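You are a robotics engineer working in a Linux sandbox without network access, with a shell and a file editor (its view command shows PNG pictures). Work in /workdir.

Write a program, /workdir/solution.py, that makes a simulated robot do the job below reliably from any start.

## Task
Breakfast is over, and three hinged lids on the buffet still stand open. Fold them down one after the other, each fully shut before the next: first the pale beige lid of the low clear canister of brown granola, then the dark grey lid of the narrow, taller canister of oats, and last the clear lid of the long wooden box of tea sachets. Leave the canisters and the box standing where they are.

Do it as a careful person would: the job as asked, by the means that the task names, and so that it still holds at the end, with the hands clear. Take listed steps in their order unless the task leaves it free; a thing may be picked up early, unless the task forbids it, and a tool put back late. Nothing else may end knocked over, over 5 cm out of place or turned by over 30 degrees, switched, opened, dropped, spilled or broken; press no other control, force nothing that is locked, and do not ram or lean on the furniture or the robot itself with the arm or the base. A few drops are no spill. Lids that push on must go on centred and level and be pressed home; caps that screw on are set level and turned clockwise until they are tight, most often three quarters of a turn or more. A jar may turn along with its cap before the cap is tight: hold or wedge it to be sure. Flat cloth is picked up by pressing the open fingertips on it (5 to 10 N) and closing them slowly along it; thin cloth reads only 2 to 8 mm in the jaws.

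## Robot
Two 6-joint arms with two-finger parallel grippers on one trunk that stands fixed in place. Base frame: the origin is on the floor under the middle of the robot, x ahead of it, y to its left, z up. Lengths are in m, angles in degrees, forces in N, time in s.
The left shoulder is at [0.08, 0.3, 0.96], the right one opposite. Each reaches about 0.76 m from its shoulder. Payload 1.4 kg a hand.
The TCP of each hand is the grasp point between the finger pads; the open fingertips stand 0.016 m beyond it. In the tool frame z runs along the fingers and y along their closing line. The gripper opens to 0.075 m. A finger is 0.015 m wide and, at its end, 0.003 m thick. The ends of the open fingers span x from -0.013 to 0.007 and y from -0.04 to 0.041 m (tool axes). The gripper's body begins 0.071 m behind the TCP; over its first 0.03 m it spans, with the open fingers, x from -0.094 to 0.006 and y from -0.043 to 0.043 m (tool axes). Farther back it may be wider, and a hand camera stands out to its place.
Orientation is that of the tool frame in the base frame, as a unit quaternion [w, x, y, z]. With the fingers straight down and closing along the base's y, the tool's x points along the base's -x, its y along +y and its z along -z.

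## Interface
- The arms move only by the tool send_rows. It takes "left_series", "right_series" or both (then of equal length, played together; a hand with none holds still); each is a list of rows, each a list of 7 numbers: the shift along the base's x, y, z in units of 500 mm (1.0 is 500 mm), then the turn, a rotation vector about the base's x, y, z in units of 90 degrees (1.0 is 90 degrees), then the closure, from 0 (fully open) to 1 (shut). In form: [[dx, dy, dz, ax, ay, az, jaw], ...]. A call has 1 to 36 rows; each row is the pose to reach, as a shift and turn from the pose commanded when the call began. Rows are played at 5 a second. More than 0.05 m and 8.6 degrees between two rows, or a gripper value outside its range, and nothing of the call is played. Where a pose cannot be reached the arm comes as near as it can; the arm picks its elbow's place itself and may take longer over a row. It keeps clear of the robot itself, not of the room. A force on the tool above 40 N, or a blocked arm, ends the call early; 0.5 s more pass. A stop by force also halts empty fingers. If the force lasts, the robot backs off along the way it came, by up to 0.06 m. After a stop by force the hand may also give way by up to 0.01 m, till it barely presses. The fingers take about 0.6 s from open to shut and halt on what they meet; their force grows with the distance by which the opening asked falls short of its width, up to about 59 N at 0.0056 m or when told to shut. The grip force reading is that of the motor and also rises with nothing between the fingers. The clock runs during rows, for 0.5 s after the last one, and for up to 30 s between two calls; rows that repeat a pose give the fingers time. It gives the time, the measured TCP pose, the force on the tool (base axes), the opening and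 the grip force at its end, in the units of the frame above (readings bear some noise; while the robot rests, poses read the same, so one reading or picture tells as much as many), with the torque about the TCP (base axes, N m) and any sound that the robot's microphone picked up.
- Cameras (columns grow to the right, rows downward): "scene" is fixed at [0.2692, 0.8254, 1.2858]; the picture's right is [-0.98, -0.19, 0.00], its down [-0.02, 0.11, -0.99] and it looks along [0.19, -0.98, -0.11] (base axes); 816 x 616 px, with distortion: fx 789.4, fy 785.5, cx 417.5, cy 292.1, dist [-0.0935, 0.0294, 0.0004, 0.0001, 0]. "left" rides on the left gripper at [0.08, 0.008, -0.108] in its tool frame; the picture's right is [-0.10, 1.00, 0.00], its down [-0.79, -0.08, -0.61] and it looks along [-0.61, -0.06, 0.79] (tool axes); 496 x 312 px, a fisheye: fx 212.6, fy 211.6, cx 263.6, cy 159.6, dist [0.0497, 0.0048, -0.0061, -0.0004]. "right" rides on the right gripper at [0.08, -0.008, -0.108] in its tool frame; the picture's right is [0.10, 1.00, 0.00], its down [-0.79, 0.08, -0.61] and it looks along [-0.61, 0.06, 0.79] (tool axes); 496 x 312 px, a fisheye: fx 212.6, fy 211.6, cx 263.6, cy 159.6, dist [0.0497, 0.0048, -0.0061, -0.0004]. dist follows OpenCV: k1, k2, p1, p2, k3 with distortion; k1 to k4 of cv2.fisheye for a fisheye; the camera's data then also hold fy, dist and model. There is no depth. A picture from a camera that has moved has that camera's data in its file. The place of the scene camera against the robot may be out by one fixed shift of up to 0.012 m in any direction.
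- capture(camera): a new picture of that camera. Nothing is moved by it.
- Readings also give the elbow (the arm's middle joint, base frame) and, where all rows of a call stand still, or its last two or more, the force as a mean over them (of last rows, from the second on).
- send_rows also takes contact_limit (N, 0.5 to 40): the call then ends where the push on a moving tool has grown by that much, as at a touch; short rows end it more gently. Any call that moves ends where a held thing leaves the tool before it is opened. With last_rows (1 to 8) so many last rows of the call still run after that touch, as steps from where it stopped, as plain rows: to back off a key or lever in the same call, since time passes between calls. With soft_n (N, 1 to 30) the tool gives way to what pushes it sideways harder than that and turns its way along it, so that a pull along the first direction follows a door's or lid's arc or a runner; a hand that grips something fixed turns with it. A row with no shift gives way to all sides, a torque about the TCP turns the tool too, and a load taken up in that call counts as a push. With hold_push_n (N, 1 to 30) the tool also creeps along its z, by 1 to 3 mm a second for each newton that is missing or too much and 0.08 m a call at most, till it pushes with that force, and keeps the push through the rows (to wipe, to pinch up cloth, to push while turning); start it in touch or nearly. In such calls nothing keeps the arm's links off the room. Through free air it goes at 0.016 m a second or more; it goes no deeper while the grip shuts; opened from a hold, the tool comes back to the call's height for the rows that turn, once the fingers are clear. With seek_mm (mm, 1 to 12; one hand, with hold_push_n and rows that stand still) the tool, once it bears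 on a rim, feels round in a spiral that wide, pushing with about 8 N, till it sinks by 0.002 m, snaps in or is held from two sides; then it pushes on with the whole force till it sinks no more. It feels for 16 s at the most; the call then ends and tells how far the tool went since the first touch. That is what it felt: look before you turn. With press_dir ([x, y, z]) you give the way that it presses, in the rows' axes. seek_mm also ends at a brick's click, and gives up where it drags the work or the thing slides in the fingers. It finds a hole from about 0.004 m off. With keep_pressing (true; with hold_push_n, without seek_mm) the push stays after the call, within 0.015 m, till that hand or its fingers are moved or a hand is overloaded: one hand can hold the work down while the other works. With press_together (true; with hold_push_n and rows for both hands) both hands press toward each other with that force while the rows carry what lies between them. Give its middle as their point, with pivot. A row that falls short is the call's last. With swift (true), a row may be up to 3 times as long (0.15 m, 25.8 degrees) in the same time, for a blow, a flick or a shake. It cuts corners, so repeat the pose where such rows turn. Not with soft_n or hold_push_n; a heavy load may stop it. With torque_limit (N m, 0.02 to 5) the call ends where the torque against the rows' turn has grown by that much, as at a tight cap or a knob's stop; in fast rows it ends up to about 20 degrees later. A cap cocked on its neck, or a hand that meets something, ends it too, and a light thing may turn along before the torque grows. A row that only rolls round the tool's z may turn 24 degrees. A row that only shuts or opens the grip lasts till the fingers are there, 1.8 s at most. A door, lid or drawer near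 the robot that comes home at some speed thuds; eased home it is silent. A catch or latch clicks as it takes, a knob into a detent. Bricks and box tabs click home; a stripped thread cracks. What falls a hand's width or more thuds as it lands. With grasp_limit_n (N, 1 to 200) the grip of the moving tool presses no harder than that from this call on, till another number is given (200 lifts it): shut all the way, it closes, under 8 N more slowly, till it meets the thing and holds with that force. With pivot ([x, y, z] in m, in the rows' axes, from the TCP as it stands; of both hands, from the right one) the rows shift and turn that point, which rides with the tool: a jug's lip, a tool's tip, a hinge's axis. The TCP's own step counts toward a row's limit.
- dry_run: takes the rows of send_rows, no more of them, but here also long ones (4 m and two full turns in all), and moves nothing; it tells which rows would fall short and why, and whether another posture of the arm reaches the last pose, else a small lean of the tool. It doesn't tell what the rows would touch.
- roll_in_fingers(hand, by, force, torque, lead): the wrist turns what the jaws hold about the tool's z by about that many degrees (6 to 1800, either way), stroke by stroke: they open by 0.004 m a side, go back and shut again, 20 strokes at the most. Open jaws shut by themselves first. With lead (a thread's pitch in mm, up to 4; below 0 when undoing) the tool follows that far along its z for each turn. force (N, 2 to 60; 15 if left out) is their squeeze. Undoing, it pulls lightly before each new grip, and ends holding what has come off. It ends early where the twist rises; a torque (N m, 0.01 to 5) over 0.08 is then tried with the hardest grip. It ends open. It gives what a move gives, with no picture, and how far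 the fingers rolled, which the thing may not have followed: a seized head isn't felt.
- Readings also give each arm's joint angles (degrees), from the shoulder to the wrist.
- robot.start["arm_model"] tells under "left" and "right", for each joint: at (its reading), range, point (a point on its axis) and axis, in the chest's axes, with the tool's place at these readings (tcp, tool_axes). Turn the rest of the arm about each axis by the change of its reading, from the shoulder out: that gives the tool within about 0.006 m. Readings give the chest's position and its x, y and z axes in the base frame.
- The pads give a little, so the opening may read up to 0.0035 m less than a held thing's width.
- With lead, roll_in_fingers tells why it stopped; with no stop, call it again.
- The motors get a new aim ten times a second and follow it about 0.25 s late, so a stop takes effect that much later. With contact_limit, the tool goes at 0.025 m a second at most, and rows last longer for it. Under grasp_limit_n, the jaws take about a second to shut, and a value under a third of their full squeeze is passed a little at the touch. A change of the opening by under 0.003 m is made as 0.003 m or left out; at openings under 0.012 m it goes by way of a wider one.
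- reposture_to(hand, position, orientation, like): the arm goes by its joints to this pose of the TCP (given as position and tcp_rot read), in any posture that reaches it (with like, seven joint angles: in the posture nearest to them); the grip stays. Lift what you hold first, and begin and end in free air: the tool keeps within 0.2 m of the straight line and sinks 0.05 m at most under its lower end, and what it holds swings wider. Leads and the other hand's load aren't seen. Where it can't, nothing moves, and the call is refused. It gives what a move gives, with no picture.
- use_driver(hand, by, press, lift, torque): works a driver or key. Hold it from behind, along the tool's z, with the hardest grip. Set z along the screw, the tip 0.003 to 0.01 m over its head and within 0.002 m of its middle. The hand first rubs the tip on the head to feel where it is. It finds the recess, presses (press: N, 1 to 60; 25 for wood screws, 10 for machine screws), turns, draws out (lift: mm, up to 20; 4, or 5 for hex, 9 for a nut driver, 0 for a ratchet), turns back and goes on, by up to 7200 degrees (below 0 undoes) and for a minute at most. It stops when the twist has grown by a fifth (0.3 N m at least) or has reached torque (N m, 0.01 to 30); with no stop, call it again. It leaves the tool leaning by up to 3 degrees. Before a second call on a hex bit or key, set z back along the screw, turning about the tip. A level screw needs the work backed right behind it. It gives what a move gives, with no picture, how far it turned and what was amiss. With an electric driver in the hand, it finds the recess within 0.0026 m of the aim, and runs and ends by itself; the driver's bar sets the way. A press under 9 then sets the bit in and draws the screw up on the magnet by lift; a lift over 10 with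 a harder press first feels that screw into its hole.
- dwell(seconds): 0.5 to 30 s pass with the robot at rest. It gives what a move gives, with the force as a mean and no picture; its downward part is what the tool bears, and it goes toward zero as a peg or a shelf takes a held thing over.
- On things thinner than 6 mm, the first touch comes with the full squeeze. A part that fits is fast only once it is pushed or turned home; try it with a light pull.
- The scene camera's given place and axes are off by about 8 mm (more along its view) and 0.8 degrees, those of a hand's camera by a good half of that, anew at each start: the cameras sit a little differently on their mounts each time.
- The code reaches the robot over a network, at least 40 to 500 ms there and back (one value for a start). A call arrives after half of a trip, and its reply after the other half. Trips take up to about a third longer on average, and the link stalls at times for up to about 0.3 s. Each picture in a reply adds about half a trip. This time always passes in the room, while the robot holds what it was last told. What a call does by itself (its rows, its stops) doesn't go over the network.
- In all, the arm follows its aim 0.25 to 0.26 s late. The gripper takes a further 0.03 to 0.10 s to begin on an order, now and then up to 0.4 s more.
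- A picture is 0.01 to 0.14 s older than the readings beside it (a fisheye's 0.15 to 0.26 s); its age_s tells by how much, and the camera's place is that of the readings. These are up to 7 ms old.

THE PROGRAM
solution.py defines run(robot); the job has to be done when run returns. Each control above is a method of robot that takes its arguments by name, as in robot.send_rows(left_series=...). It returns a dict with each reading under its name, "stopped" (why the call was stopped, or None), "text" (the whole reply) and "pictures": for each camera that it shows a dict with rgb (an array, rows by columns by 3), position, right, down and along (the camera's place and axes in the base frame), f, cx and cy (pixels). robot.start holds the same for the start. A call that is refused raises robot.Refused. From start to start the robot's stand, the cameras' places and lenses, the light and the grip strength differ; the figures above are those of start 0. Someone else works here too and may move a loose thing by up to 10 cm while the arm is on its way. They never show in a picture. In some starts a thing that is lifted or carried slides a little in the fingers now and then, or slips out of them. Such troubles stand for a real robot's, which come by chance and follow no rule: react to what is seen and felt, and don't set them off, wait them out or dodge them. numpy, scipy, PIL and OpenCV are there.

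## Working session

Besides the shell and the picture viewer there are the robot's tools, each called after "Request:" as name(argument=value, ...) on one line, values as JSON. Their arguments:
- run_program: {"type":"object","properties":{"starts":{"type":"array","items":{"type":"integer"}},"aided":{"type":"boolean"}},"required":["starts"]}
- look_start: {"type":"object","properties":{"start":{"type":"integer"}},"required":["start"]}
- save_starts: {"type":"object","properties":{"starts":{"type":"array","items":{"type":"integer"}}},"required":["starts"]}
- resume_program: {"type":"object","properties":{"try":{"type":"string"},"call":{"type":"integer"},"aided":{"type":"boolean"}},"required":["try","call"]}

Start 0 reads:
time_s: 0.0
left_position: [0.3063, 0.2993, 0.8865]
left_tcp_rot: [0.002, 0.003, 1.0, -0.003]
left_force: [-0.3, 0.3, -0.7]
left_moment: [-0.02, -0.03, -0.02]
left_grip_width: 0.0751
left_grasp_force: 0.0
left_joint angles: [0.0, 7.7, 0.0, 118.1, 53.9, 89.6, -0.3]
left_elbow: [0.1159, 0.3, 1.222]
right_position: [0.3094, -0.3008, 0.8859]
right_tcp_rot: [0.009, -0.005, 1.0, -0.007]
right_force: [-0.5, 0.9, 0.0]
right_moment: [0.02, -0.01, -0.01]
right_grip_width: 0.0751
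right_grasp_force: 0.1
right_joint angles: [0.4, 7.7, 0.0, 118.1, 53.3, 90.7, -0.2]
right_elbow: [0.115, -0.3, 1.2218]
chest position: [-0.0, 0.0002, 0.9597]
chest axes: [[1.0, 0.0, 0.0], [0.0, 1.0, 0.0], [0.0, 0.0, 1.0]]
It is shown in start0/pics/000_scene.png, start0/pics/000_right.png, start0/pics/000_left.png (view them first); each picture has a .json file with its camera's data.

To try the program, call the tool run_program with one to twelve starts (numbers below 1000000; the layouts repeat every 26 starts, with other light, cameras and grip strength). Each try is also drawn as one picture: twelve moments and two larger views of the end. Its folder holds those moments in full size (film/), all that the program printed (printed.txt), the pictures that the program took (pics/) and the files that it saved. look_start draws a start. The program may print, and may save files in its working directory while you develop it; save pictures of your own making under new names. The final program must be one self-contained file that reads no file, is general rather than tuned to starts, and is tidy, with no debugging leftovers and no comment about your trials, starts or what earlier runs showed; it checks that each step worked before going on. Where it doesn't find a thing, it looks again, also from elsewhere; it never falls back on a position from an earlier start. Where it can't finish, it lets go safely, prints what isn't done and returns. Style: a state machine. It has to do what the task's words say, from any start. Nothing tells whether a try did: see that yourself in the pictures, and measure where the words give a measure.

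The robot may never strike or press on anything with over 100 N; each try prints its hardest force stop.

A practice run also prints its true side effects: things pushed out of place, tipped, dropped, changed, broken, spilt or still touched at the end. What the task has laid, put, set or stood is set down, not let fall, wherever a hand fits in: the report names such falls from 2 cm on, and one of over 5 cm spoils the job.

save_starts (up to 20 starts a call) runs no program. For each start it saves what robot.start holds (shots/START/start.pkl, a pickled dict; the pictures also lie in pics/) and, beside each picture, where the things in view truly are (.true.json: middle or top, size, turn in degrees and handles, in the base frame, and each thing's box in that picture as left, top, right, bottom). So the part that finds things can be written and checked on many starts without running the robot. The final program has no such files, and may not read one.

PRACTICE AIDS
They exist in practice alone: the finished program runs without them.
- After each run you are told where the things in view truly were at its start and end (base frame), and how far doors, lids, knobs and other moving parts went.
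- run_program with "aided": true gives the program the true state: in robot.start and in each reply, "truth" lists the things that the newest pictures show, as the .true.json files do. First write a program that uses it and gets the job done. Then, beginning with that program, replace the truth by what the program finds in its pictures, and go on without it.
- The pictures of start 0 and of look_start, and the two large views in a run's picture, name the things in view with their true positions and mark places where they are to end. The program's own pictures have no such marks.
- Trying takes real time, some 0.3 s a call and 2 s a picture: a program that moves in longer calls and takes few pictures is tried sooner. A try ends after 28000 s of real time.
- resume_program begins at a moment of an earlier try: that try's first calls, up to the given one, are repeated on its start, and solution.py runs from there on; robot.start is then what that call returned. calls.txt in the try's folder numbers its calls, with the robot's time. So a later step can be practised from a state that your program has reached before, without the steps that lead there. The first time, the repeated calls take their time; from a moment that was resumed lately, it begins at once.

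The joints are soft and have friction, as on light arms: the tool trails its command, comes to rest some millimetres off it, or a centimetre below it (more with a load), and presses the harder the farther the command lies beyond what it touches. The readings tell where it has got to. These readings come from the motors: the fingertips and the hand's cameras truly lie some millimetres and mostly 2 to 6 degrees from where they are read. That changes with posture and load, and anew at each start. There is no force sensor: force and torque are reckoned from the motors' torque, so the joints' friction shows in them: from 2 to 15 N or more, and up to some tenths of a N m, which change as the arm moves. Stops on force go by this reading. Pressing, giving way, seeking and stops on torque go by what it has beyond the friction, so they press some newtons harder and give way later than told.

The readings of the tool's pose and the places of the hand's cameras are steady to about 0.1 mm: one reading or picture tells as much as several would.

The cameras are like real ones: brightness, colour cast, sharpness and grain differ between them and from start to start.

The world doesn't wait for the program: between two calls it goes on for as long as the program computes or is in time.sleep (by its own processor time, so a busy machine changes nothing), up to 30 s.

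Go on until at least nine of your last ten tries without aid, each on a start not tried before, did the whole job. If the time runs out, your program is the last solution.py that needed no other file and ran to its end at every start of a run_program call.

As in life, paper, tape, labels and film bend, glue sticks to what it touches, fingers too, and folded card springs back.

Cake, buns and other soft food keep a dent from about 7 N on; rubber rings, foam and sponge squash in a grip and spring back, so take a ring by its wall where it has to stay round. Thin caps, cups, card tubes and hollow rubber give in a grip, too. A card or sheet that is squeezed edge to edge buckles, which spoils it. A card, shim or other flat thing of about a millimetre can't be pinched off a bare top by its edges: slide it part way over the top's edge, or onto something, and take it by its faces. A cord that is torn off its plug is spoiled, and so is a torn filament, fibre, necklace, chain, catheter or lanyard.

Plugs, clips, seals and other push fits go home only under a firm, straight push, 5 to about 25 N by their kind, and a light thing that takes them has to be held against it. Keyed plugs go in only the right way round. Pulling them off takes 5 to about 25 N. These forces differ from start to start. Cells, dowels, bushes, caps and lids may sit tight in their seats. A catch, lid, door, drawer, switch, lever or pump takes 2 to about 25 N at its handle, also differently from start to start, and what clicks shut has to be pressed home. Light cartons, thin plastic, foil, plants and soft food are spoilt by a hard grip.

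```bash
cd /workdir; ls -laR . | head -50; cat start0/pics/*.json; nproc; free -g; python3 -c "import cv2, numpy, scipy; print(cv2.__version__, numpy.__version__, scipy.__version__)"; python3 --version
```

```text
.:
total 16
drwxr-xr-x  4 agent agent 4096 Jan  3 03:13 .
drwxr-xr-x 22 root  root  4096 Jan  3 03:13 ..
drwxr-xr-x  2 agent agent 4096 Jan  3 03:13 pics
drwxr-xr-x  3 agent agent 4096 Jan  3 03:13 start0

./pics:
total 8
drwxr-xr-x 2 agent agent 4096 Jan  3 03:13 .
drwxr-xr-x 4 agent agent 4096 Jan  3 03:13 ..

./start0:
total 12
drwxr-xr-x 3 agent agent 4096 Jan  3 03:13 .
drwxr-xr-x 4 agent agent 4096 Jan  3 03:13 ..
drwxr-xr-x 2 agent agent 4096 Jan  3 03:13 pics

./start0/pics:
total 1144
drwxr-xr-x 2 agent agent   4096 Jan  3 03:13 .
drwxr-xr-x 3 agent agent   4096 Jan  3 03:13 ..
-rw-r--r-- 1 agent agent    277 Jan  1  1970 000_left.json
-rw-r--r-- 1 agent agent 242941 Jan  1  1970 000_left.png
-rw-r--r-- 1 agent agent    277 Jan  1  1970 000_right.json
-rw-r--r-- 1 agent agent 247848 Jan  1  1970 000_right.png
-rw-r--r-- 1 agent agent    275 Jan  1  1970 000_scene.json
-rw-r--r-- 1 agent agent 653067 Jan  1  1970 000_scene.png
{"position": [0.2252, 0.3084, 0.9939], "right": [0.1028, 0.9947, -0.0049], "down": [0.7838, -0.0779, 0.6162], "along": [0.6125, -0.0671, -0.7876], "f": 212.6, "cx": 263.6, "cy": 159.6, "fy": 211.6, "dist": [0.0497, 0.0048, -0.0061, -0.0004], "model": "fisheye", "age_s": 0.216}{"position": [0.2279, -0.3077, 0.9935], "right": [-0.1074, 0.9942, -0.0133], "down": [0.7759, 0.0921, 0.6241], "along": [0.6217, 0.0567, -0.7813], "f": 212.6, "cx": 263.6, "cy": 159.6, "fy": 211.6, "dist": [0.0497, 0.0048, -0.0061, -0.0004], "model": "fisheye", "age_s": 0.176}{"position": [0.2692, 0.8254, 1.2858], "right": [-0.982, -0.1891, 0.0], "down": [-0.0205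, 0.1062, -0.9941], "along": [0.188, -0.9762, -0.1082], "f": 789.4, "cx": 417.5, "cy": 292.1, "fy": 785.5, "dist": [-0.0935, 0.0294, 0.0004, 0.0001, 0], "model": "radial", "age_s": 0.054}2
               total        used        free      shared  buff/cache   available
Mem:               3           0           3           0           0           3
Swap:              0           0           0
4.12.0 2.3.5 1.16.1
Python 3.13.15
```

View /workdir/start0/pics/000_scene.png

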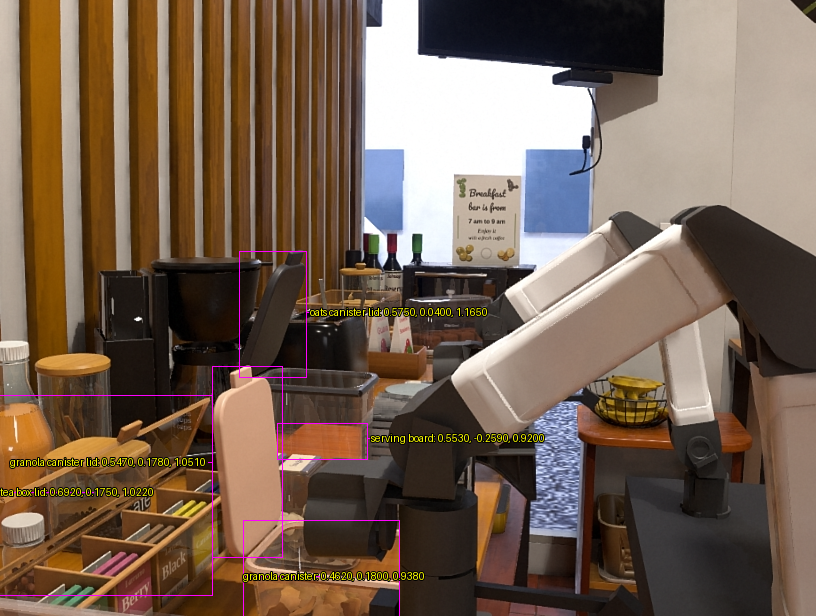

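View /workdir/start0/pics/000_left.png

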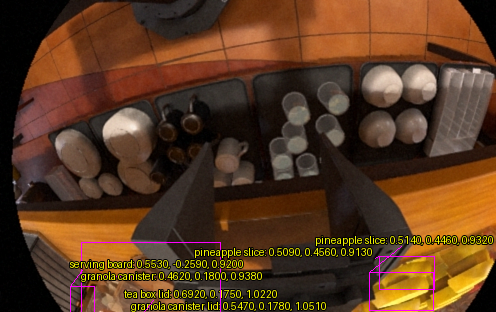

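View /workdir/start0/pics/000_right.png

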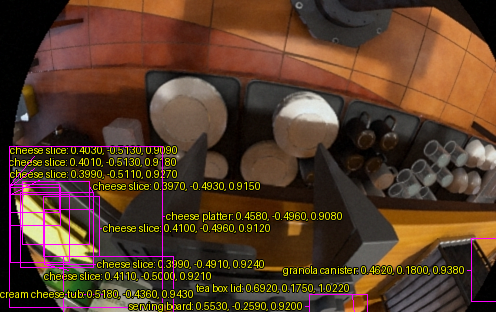

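Request:
save_starts(starts=[0,1,2,3,4,5,6,7,8,9,10,11,12,13,14,15,16,17,18,19])

```text
shots/0: start.pkl, pics/000_scene.true.json, pics/000_right.true.json, pics/000_left.true.json
shots/1: start.pkl, pics/000_scene.true.json, pics/000_right.true.json, pics/000_left.true.json
shots/2: start.pkl, pics/000_scene.true.json, pics/000_right.true.json, pics/000_left.true.json
shots/3: start.pkl, pics/000_scene.true.json, pics/000_right.true.json, pics/000_left.true.json
shots/4: start.pkl, pics/000_scene.true.json, pics/000_right.true.json, pics/000_left.true.json
shots/5: start.pkl, pics/000_scene.true.json, pics/000_right.true.json, pics/000_left.true.json
shots/6: start.pkl, pics/000_scene.true.json, pics/000_right.true.json, pics/000_left.true.json
shots/7: start.pkl, pics/000_scene.true.json, pics/000_right.true.json, pics/000_left.true.json
shots/8: start.pkl, pics/000_scene.true.json, pics/000_right.true.json, pics/000_left.true.json
shots/9: start.pkl, pics/000_scene.true.json, pics/000_right.true.json, pics/000_left.true.json
shots/10: start.pkl, pics/000_scene.true.json, pics/000_right.true.json, pics/000_left.true.json
shots/11: start.pkl, pics/000_scene.true.json, pics/000_right.true.json, pics/000_left.true.json
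shots/12: start.pkl, pics/000_scene.true.json, pics/000_right.true.json, pics/000_left.true.json
shots/13: start.pkl, pics/000_scene.true.json, pics/000_right.true.json, pics/000_left.true.json
shots/14: start.pkl, pics/000_scene.true.json, pics/000_right.true.json, pics/000_left.true.json
shots/15: start.pkl, pics/000_scene.true.json, pics/000_right.true.json, pics/000_left.true.json
shots/16: start.pkl, pics/000_scene.true.json, pics/000_right.true.json, pics/000_left.true.json
shots/17: start.pkl, pics/000_scene.true.json, pics/000_right.true.json, pics/000_left.true.json
shots/18: start.pkl, pics/000_scene.true.json, pics/000_right.true.json, pics/000_left.true.json
shots/19: start.pkl, pics/000_scene.true.json, pics/000_right.true.json, pics/000_left.true.json
```

Request:
look_start(start=1)

```text
time_s: 0.0
left_position: [0.3056, 0.298, 0.885]
left_tcp_rot: [0.001, 0.004, 1.0, -0.003]
left_force: [0.7, 0.2, -0.7]
left_moment: [0.02, -0.03, -0.03]
left_grip_width: 0.0749
left_grasp_force: 0.0
left_joint angles: [0.3, 7.8, 0.0, 118.3, 53.7, 89.7, -0.2]
left_elbow: [0.116, 0.3, 1.2221]
right_position: [0.3064, -0.2993, 0.8843]
right_tcp_rot: [0.002, -0.004, 1.0, -0.002]
right_force: [0.7, 0.6, 0.5]
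right_moment: [-0.04, 0.02, 0.01]
right_grip_width: 0.0749
right_grasp_force: 0.1
right_joint angles: [0.3, 8.0, 0.0, 118.3, 53.5, 90.2, -0.2]
right_elbow: [0.1168, -0.3, 1.2211]
chest position: [-0.0001, 0.0001, 0.96]
chest axes: [[1.0, 0.0, 0.0], [0.0, 1.0, 0.0], [0.0, 0.0, 1.0]]
pictures: runs/002_start1/pics/000_scene.png, runs/002_start1/pics/000_right.png, runs/002_start1/pics/000_left.png
```

```bash
cd /workdir; ls -R shots/0 runs; cat shots/0/pics/000_scene.true.json; echo; cat shots/0/pics/000_left.true.json; echo; python3 -c "
import pickle
d=pickle.load(open('shots/0/start.pkl','rb'))
for k,v in d.items():
    if k=='pictures':
        for c,p in v.items(): print(c,{a:(b if a!='rgb' else b.shape) for a,b in p.items()})
    else: print(k,v)
"
```

```text
runs:
002_start1

runs/002_start1:
pics

runs/002_start1/pics:
000_left.json
000_left.png
000_right.json
000_right.png
000_scene.json
000_scene.png

shots/0:
pics
start.pkl

shots/0/pics:
000_left.json
000_left.png
000_left.true.json
000_right.json
000_right.png
000_right.true.json
000_scene.json
000_scene.png
000_scene.true.json
{"time_s": 0.0, "things": [{"name": "granola canister lid", "centre": [0.547, 0.178, 1.051], "handles": [[0.554, 0.178, 1.13]], "moves": "turns", "axis": [0.01, 1.0, 0.0], "pivot": [0.535, 0.179, 0.976], "now": 95.1, "shut_open": [0.0, 150.0], "box": [212, 366, 282, 557]}, {"name": "oats canister lid", "centre": [0.575, 0.04, 1.165], "handles": [[0.552, 0.04, 1.231]], "moves": "turns", "axis": [0.0, 1.0, 0.0], "pivot": [0.593, 0.04, 1.102], "now": 70.0, "shut_open": [0.0, 150.0], "box": [239, 251, 306, 377]}, {"name": "tea box lid", "centre": [0.692, 0.175, 1.022], "handles": [[0.67, 0.175, 1.07]], "moves": "turns", "axis": [0.02, 1.0, 0.0], "pivot": [0.711, 0.174, 0.979], "now": 65.0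, "shut_open": [0.0, 100.0], "box": [-25, 395, 212, 595]}, {"name": "granola canister", "centre": [0.462, 0.18, 0.938], "size": [0.105, 0.14, 0.075], "yaw": -91.0, "tilt": 0, "foot_top_z": [0.9, 0.975], "box": [243, 520, 399, 627]}, {"name": "cheese slice", "centre": [0.397, -0.493, 0.915], "size": [0.075, 0.075, 0.003], "yaw": -38.0, "tilt": 0, "foot_top_z": [0.914, 0.917]}, {"name": "cheese slice", "centre": [0.399, -0.491, 0.924], "size": [0.075, 0.075, 0.003], "yaw": 40.0, "tilt": 0, "foot_top_z": [0.923, 0.926]}, {"name": "cheese slice", "centre": [0.41, -0.496, 0.912], "size": [0.075, 0.075, 0.003], "yaw": -64.0, "tilt": 0, "foot_top_z": [0.911, 0.914]}, {"name": "cheese slice", "centre": [0.411, -0.5, 0.921], "size": [0.075, 0.075, 0.003], "yaw": 14.0, "tilt": 0, "foot_top_z": [0.92, 0.923]}, {"name": "cheese slice", "centre": [0.399, -0.511, 0.927], "size": [0.075, 0.075, 0.003], "yaw": 66.0, "tilt": 0, "foot_top_z": [0.926, 0.929]}, {"name": "cheese slice", "centre": [0.401, -0.513, 0.918], "size": [0.075, 0.075, 0.003], "yaw": -12.0, "tilt": 0, "foot_top_z": [0.917, 0.92]}, {"name": "cheese slice", "centre": [0.403, -0.513, 0.909], "size": [0.075, 0.075, 0.003], "yaw": -90.0, "tilt": 0, "foot_top_z": [0.908, 0.911]}, {"name": "cheese platter", "centre": [0.458, -0.496, 0.908], "size": [0.26, 0.26, 0.016], "yaw": -90.0, "tilt": 0, "foot_top_z": [0.9, 0.916]}, {"name": "serving board", "centre": [0.553, -0.259, 0.92], "size": [0.168, 0.238, 0.04], "yaw": -90.0, "tilt": 0, "foot_top_z": [0.9, 0.94], "box": [277, 423, 367, 459]}, {"name": "cream cheese tub", "centre": [0.518, -0.436, 0.943], "size": [0.086, 0.083, 0.071], "yaw": -75.0, "tilt": 0, "foot_top_z": [0.908, 0.979]}, {"name": "pineapple slice", "centre": [0.509, 0.456, 0.913], "size": [0.08, 0.045, 0.019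], "yaw": -93.0, "tilt": 0, "foot_top_z": [0.904, 0.923]}, {"name": "pineapple slice", "centre": [0.514, 0.446, 0.932], "size": [0.083, 0.046, 0.019], "yaw": 95.0, "tilt": 0, "foot_top_z": [0.923, 0.942]}]}
{"time_s": 0.0, "things": [{"name": "granola canister lid", "centre": [0.547, 0.178, 1.051], "handles": [[0.554, 0.178, 1.13]], "moves": "turns", "axis": [0.01, 1.0, 0.0], "pivot": [0.535, 0.179, 0.976], "now": 95.1, "shut_open": [0.0, 150.0], "box": [131, 332, 229, 412]}, {"name": "oats canister lid", "centre": [0.575, 0.04, 1.165], "handles": [[0.552, 0.04, 1.231]], "moves": "turns", "axis": [0.0, 1.0, 0.0], "pivot": [0.593, 0.04, 1.102], "now": 70.0, "shut_open": [0.0, 150.0]}, {"name": "tea box lid", "centre": [0.692, 0.175, 1.022], "handles": [[0.67, 0.175, 1.07]], "moves": "turns", "axis": [0.02, 1.0, 0.0], "pivot": [0.711, 0.174, 0.979], "now": 65.0, "shut_open": [0.0, 100.0], "box": [124, 337, 183, 391]}, {"name": "granola canister", "centre": [0.462, 0.18, 0.938], "size": [0.105, 0.14, 0.075], "yaw": -91.0, "tilt": 0, "foot_top_z": [0.9, 0.975], "box": [81, 242, 220, 349]}, {"name": "cheese slice", "centre": [0.397, -0.493, 0.915], "size": [0.075, 0.075, 0.003], "yaw": -38.0, "tilt": 0, "foot_top_z": [0.914, 0.917]}, {"name": "cheese slice", "centre": [0.399, -0.491, 0.924], "size": [0.075, 0.075, 0.003], "yaw": 40.0, "tilt": 0, "foot_top_z": [0.923, 0.926]}, {"name": "cheese slice", "centre": [0.41, -0.496, 0.912], "size": [0.075, 0.075, 0.003], "yaw": -64.0, "tilt": 0, "foot_top_z": [0.911, 0.914]}, {"name": "cheese slice", "centre": [0.411, -0.5, 0.921], "size": [0.075, 0.075, 0.003], "yaw": 14.0, "tilt": 0, "foot_top_z": [0.92, 0.923]}, {"name": "cheese slice", "centre": [0.399, -0.511, 0.927], "size": [0.075, 0.075, 0.003], "yaw": 66.0, "tilt": 0, "foot_top_z":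 [0.926, 0.929]}, {"name": "cheese slice", "centre": [0.401, -0.513, 0.918], "size": [0.075, 0.075, 0.003], "yaw": -12.0, "tilt": 0, "foot_top_z": [0.917, 0.92]}, {"name": "cheese slice", "centre": [0.403, -0.513, 0.909], "size": [0.075, 0.075, 0.003], "yaw": -90.0, "tilt": 0, "foot_top_z": [0.908, 0.911]}, {"name": "cheese platter", "centre": [0.458, -0.496, 0.908], "size": [0.26, 0.26, 0.016], "yaw": -90.0, "tilt": 0, "foot_top_z": [0.9, 0.916]}, {"name": "serving board", "centre": [0.553, -0.259, 0.92], "size": [0.168, 0.238, 0.04], "yaw": -90.0, "tilt": 0, "foot_top_z": [0.9, 0.94], "box": [70, 286, 94, 313]}, {"name": "cream cheese tub", "centre": [0.518, -0.436, 0.943], "size": [0.086, 0.083, 0.071], "yaw": -75.0, "tilt": 0, "foot_top_z": [0.908, 0.979]}, {"name": "pineapple slice", "centre": [0.509, 0.456, 0.913], "size": [0.08, 0.045, 0.019], "yaw": -93.0, "tilt": 0, "foot_top_z": [0.904, 0.923], "box": [379, 256, 434, 289]}, {"name": "pineapple slice", "centre": [0.514, 0.446, 0.932], "size": [0.083, 0.046, 0.019], "yaw": 95.0, "tilt": 0, "foot_top_z": [0.923, 0.942], "box": [369, 272, 433, 310]}]}
stopped None
text time_s: 0.0
left_position: [0.3063, 0.2993, 0.8865]
left_tcp_rot: [0.002, 0.003, 1.0, -0.003]
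left_force: [-0.3, 0.3, -0.7]
left_moment: [-0.02, -0.03, -0.02]
left_grip_width: 0.0751
left_grasp_force: 0.0
left_joint angles: [0.0, 7.7, 0.0, 118.1, 53.9, 89.6, -0.3]
left_elbow: [0.1159, 0.3, 1.222]
right_position: [0.3094, -0.3008, 0.8859]
right_tcp_rot: [0.009, -0.005, 1.0, -0.007]
right_force: [-0.5, 0.9, 0.0]
right_moment: [0.02, -0.01, -0.01]
right_grip_width: 0.0751
right_grasp_force: 0.1
right_joint angles: [0.4, 7.7, 0.0, 118.1, 53.3, 90.7, -0.2]
right_elbow: [0.115, -0.3, 1.2218]
chest position: [-0.0, 0.0002, 0.9597]
chest axes: [[1.0, 0.0, 0.0], [0.0, 1.0, 0.0], [0.0, 0.0, 1.0]]
time_s 0.0
left_position [0.3063, 0.2993, 0.8865]
left_tcp_rot [0.002, 0.003, 1.0, -0.003]
left_force [-0.3, 0.3, -0.7]
left_moment [-0.02, -0.03, -0.02]
left_grip_width 0.0751
left_grasp_force 0.0
left_joint angles [0.0, 7.7, 0.0, 118.1, 53.9, 89.6, -0.3]
left_elbow [0.1159, 0.3, 1.222]
right_position [0.3094, -0.3008, 0.8859]
right_tcp_rot [0.009, -0.005, 1.0, -0.007]
right_force [-0.5, 0.9, 0.0]
right_moment [0.02, -0.01, -0.01]
right_grip_width 0.0751
right_grasp_force 0.1
right_joint angles [0.4, 7.7, 0.0, 118.1, 53.3, 90.7, -0.2]
right_elbow [0.115, -0.3, 1.2218]
chest position [-0.0, 0.0002, 0.9597]
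chest axes [[1.0, 0.0, 0.0], [0.0, 1.0, 0.0], [0.0, 0.0, 1.0]]
scene {'position': array([0.2692, 0.8254, 1.2858]), 'right': array([-0.982 , -0.1891,  0.    ]), 'down': array([-0.0205,  0.1062, -0.9941]), 'along': array([ 0.188 , -0.9762, -0.1082]), 'f': 789.4, 'cx': 417.5, 'cy': 292.1, 'fy': 785.5, 'dist': array([-0.0935,  0.0294,  0.0004,  0.0001,  0.    ]), 'model': 'radial', 'age_s': 0.054, 'rgb': (616, 816, 3)}
right {'position': array([ 0.2279, -0.3077,  0.9935]), 'right': array([-0.1074,  0.9942, -0.0133]), 'down': array([0.7759, 0.0921, 0.6241]), 'along': array([ 0.6217,  0.0567, -0.7813]), 'f': 212.6, 'cx': 263.6, 'cy': 159.6, 'fy': 211.6, 'dist': array([ 0.0497,  0.0048, -0.0061, -0.0004]), 'model': 'fisheye', 'age_s': 0.176, 'rgb': (312, 496, 3)}
left {'position': array([0.2252, 0.3084, 0.9939]), 'right': array([ 0.1028,  0.9947, -0.0049]), 'down': array([ 0.7838, -0.0779,  0.6162]), 'along': array([ 0.6125, -0.0671, -0.7876]), 'f': 212.6, 'cx': 263.6, 'cy': 159.6, 'fy': 211.6, 'dist': array([ 0.0497,  0.0048, -0.0061, -0.0004]), 'model': 'fisheye', 'age_s': 0.216, 'rgb': (312, 496, 3)}
arm_model {'left': {'at': [-0.02, 7.75, 0.0, 118.07, 53.93, 89.62, -0.29], 'range': [[-148.0, 173.0], [-88.0, 118.0], [0.0, 0.0], [2.0, 175.0], [-88.0, 88.0], [2.0, 178.0], [-118.0, 118.0]], 'point': [[0.06, 0.3, -0.0409], [0.08, 0.3, 0.0], [0.08, 0.3, 0.0], [0.1156, 0.3, 0.2616], [0.3494, 0.3001, 0.1669], [0.3892, 0.3001, 0.093], [0.3498, 0.2999, 0.0576]], 'axis': [[0.0, 0.0, -1.0], [-0.0003, 1.0, 0.0], [0.0, 0.0, 0.0], [-0.0003, 1.0, 0.0], [-0.0003, 1.0, 0.0], [1.0, 0.0003, 0.0043], [-0.0043, 0.0066, 1.0]], 'slides': [False, False, False, False, False, False, False], 'tcp': [0.3064, 0.2992, -0.0736], 'tool_axes': [[-1.0, 0.0048, -0.0043], [0.0048, 1.0, -0.0066], [0.0043, -0.0066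, -1.0]]}, 'right': {'at': [0.37, 7.71, 0.0, 118.08, 53.26, 90.75, -0.23], 'range': [[-148.0, 173.0], [-88.0, 118.0], [0.0, 0.0], [2.0, 175.0], [-88.0, 88.0], [2.0, 178.0], [-118.0, 118.0]], 'point': [[0.06, -0.3, -0.0409], [0.08, -0.2998, 0.0], [0.08, -0.2998, 0.0], [0.1154, -0.2996, 0.2616], [0.3492, -0.2981, 0.167], [0.39, -0.2979, 0.0937], [0.3511, -0.2986, 0.0577]], 'axis': [[0.0, 0.0, 1.0], [-0.0065, 1.0, 0.0], [0.0, 0.0, 0.0], [-0.0065, 1.0, 0.0], [-0.0065, 1.0, 0.0], [-0.9998, -0.0065, -0.0166], [0.0167, -0.0129, -0.9998]], 'slides': [False, False, False, False, False, False, False], 'tcp': [0.3093, -0.3007, -0.074], 'tool_axes': [[-0.9998, -0.0106, -0.0166], [-0.0103, 0.9999, -0.0131], [0.0167, -0.0129, -0.9998]]}}
```

View /workdir/runs/002_start1/pics/000_scene.png

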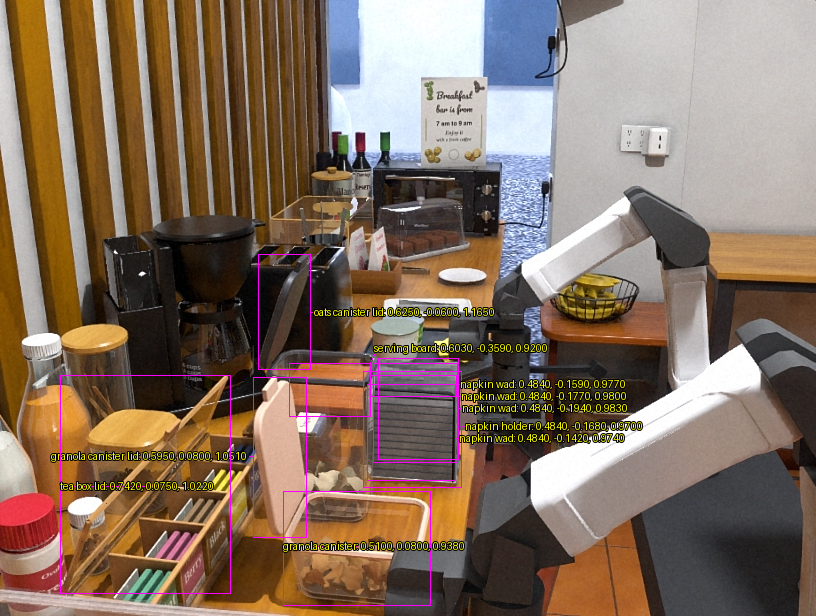

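Request:
save_starts(starts=[20,21,22,23,24,25])

```text
shots/20: start.pkl, pics/000_scene.true.json, pics/000_right.true.json, pics/000_left.true.json
shots/21: start.pkl, pics/000_scene.true.json, pics/000_right.true.json, pics/000_left.true.json
shots/22: start.pkl, pics/000_scene.true.json, pics/000_right.true.json, pics/000_left.true.json
shots/23: start.pkl, pics/000_scene.true.json, pics/000_right.true.json, pics/000_left.true.json
shots/24: start.pkl, pics/000_scene.true.json, pics/000_right.true.json, pics/000_left.true.json
shots/25: start.pkl, pics/000_scene.true.json, pics/000_right.true.json, pics/000_left.true.json
```

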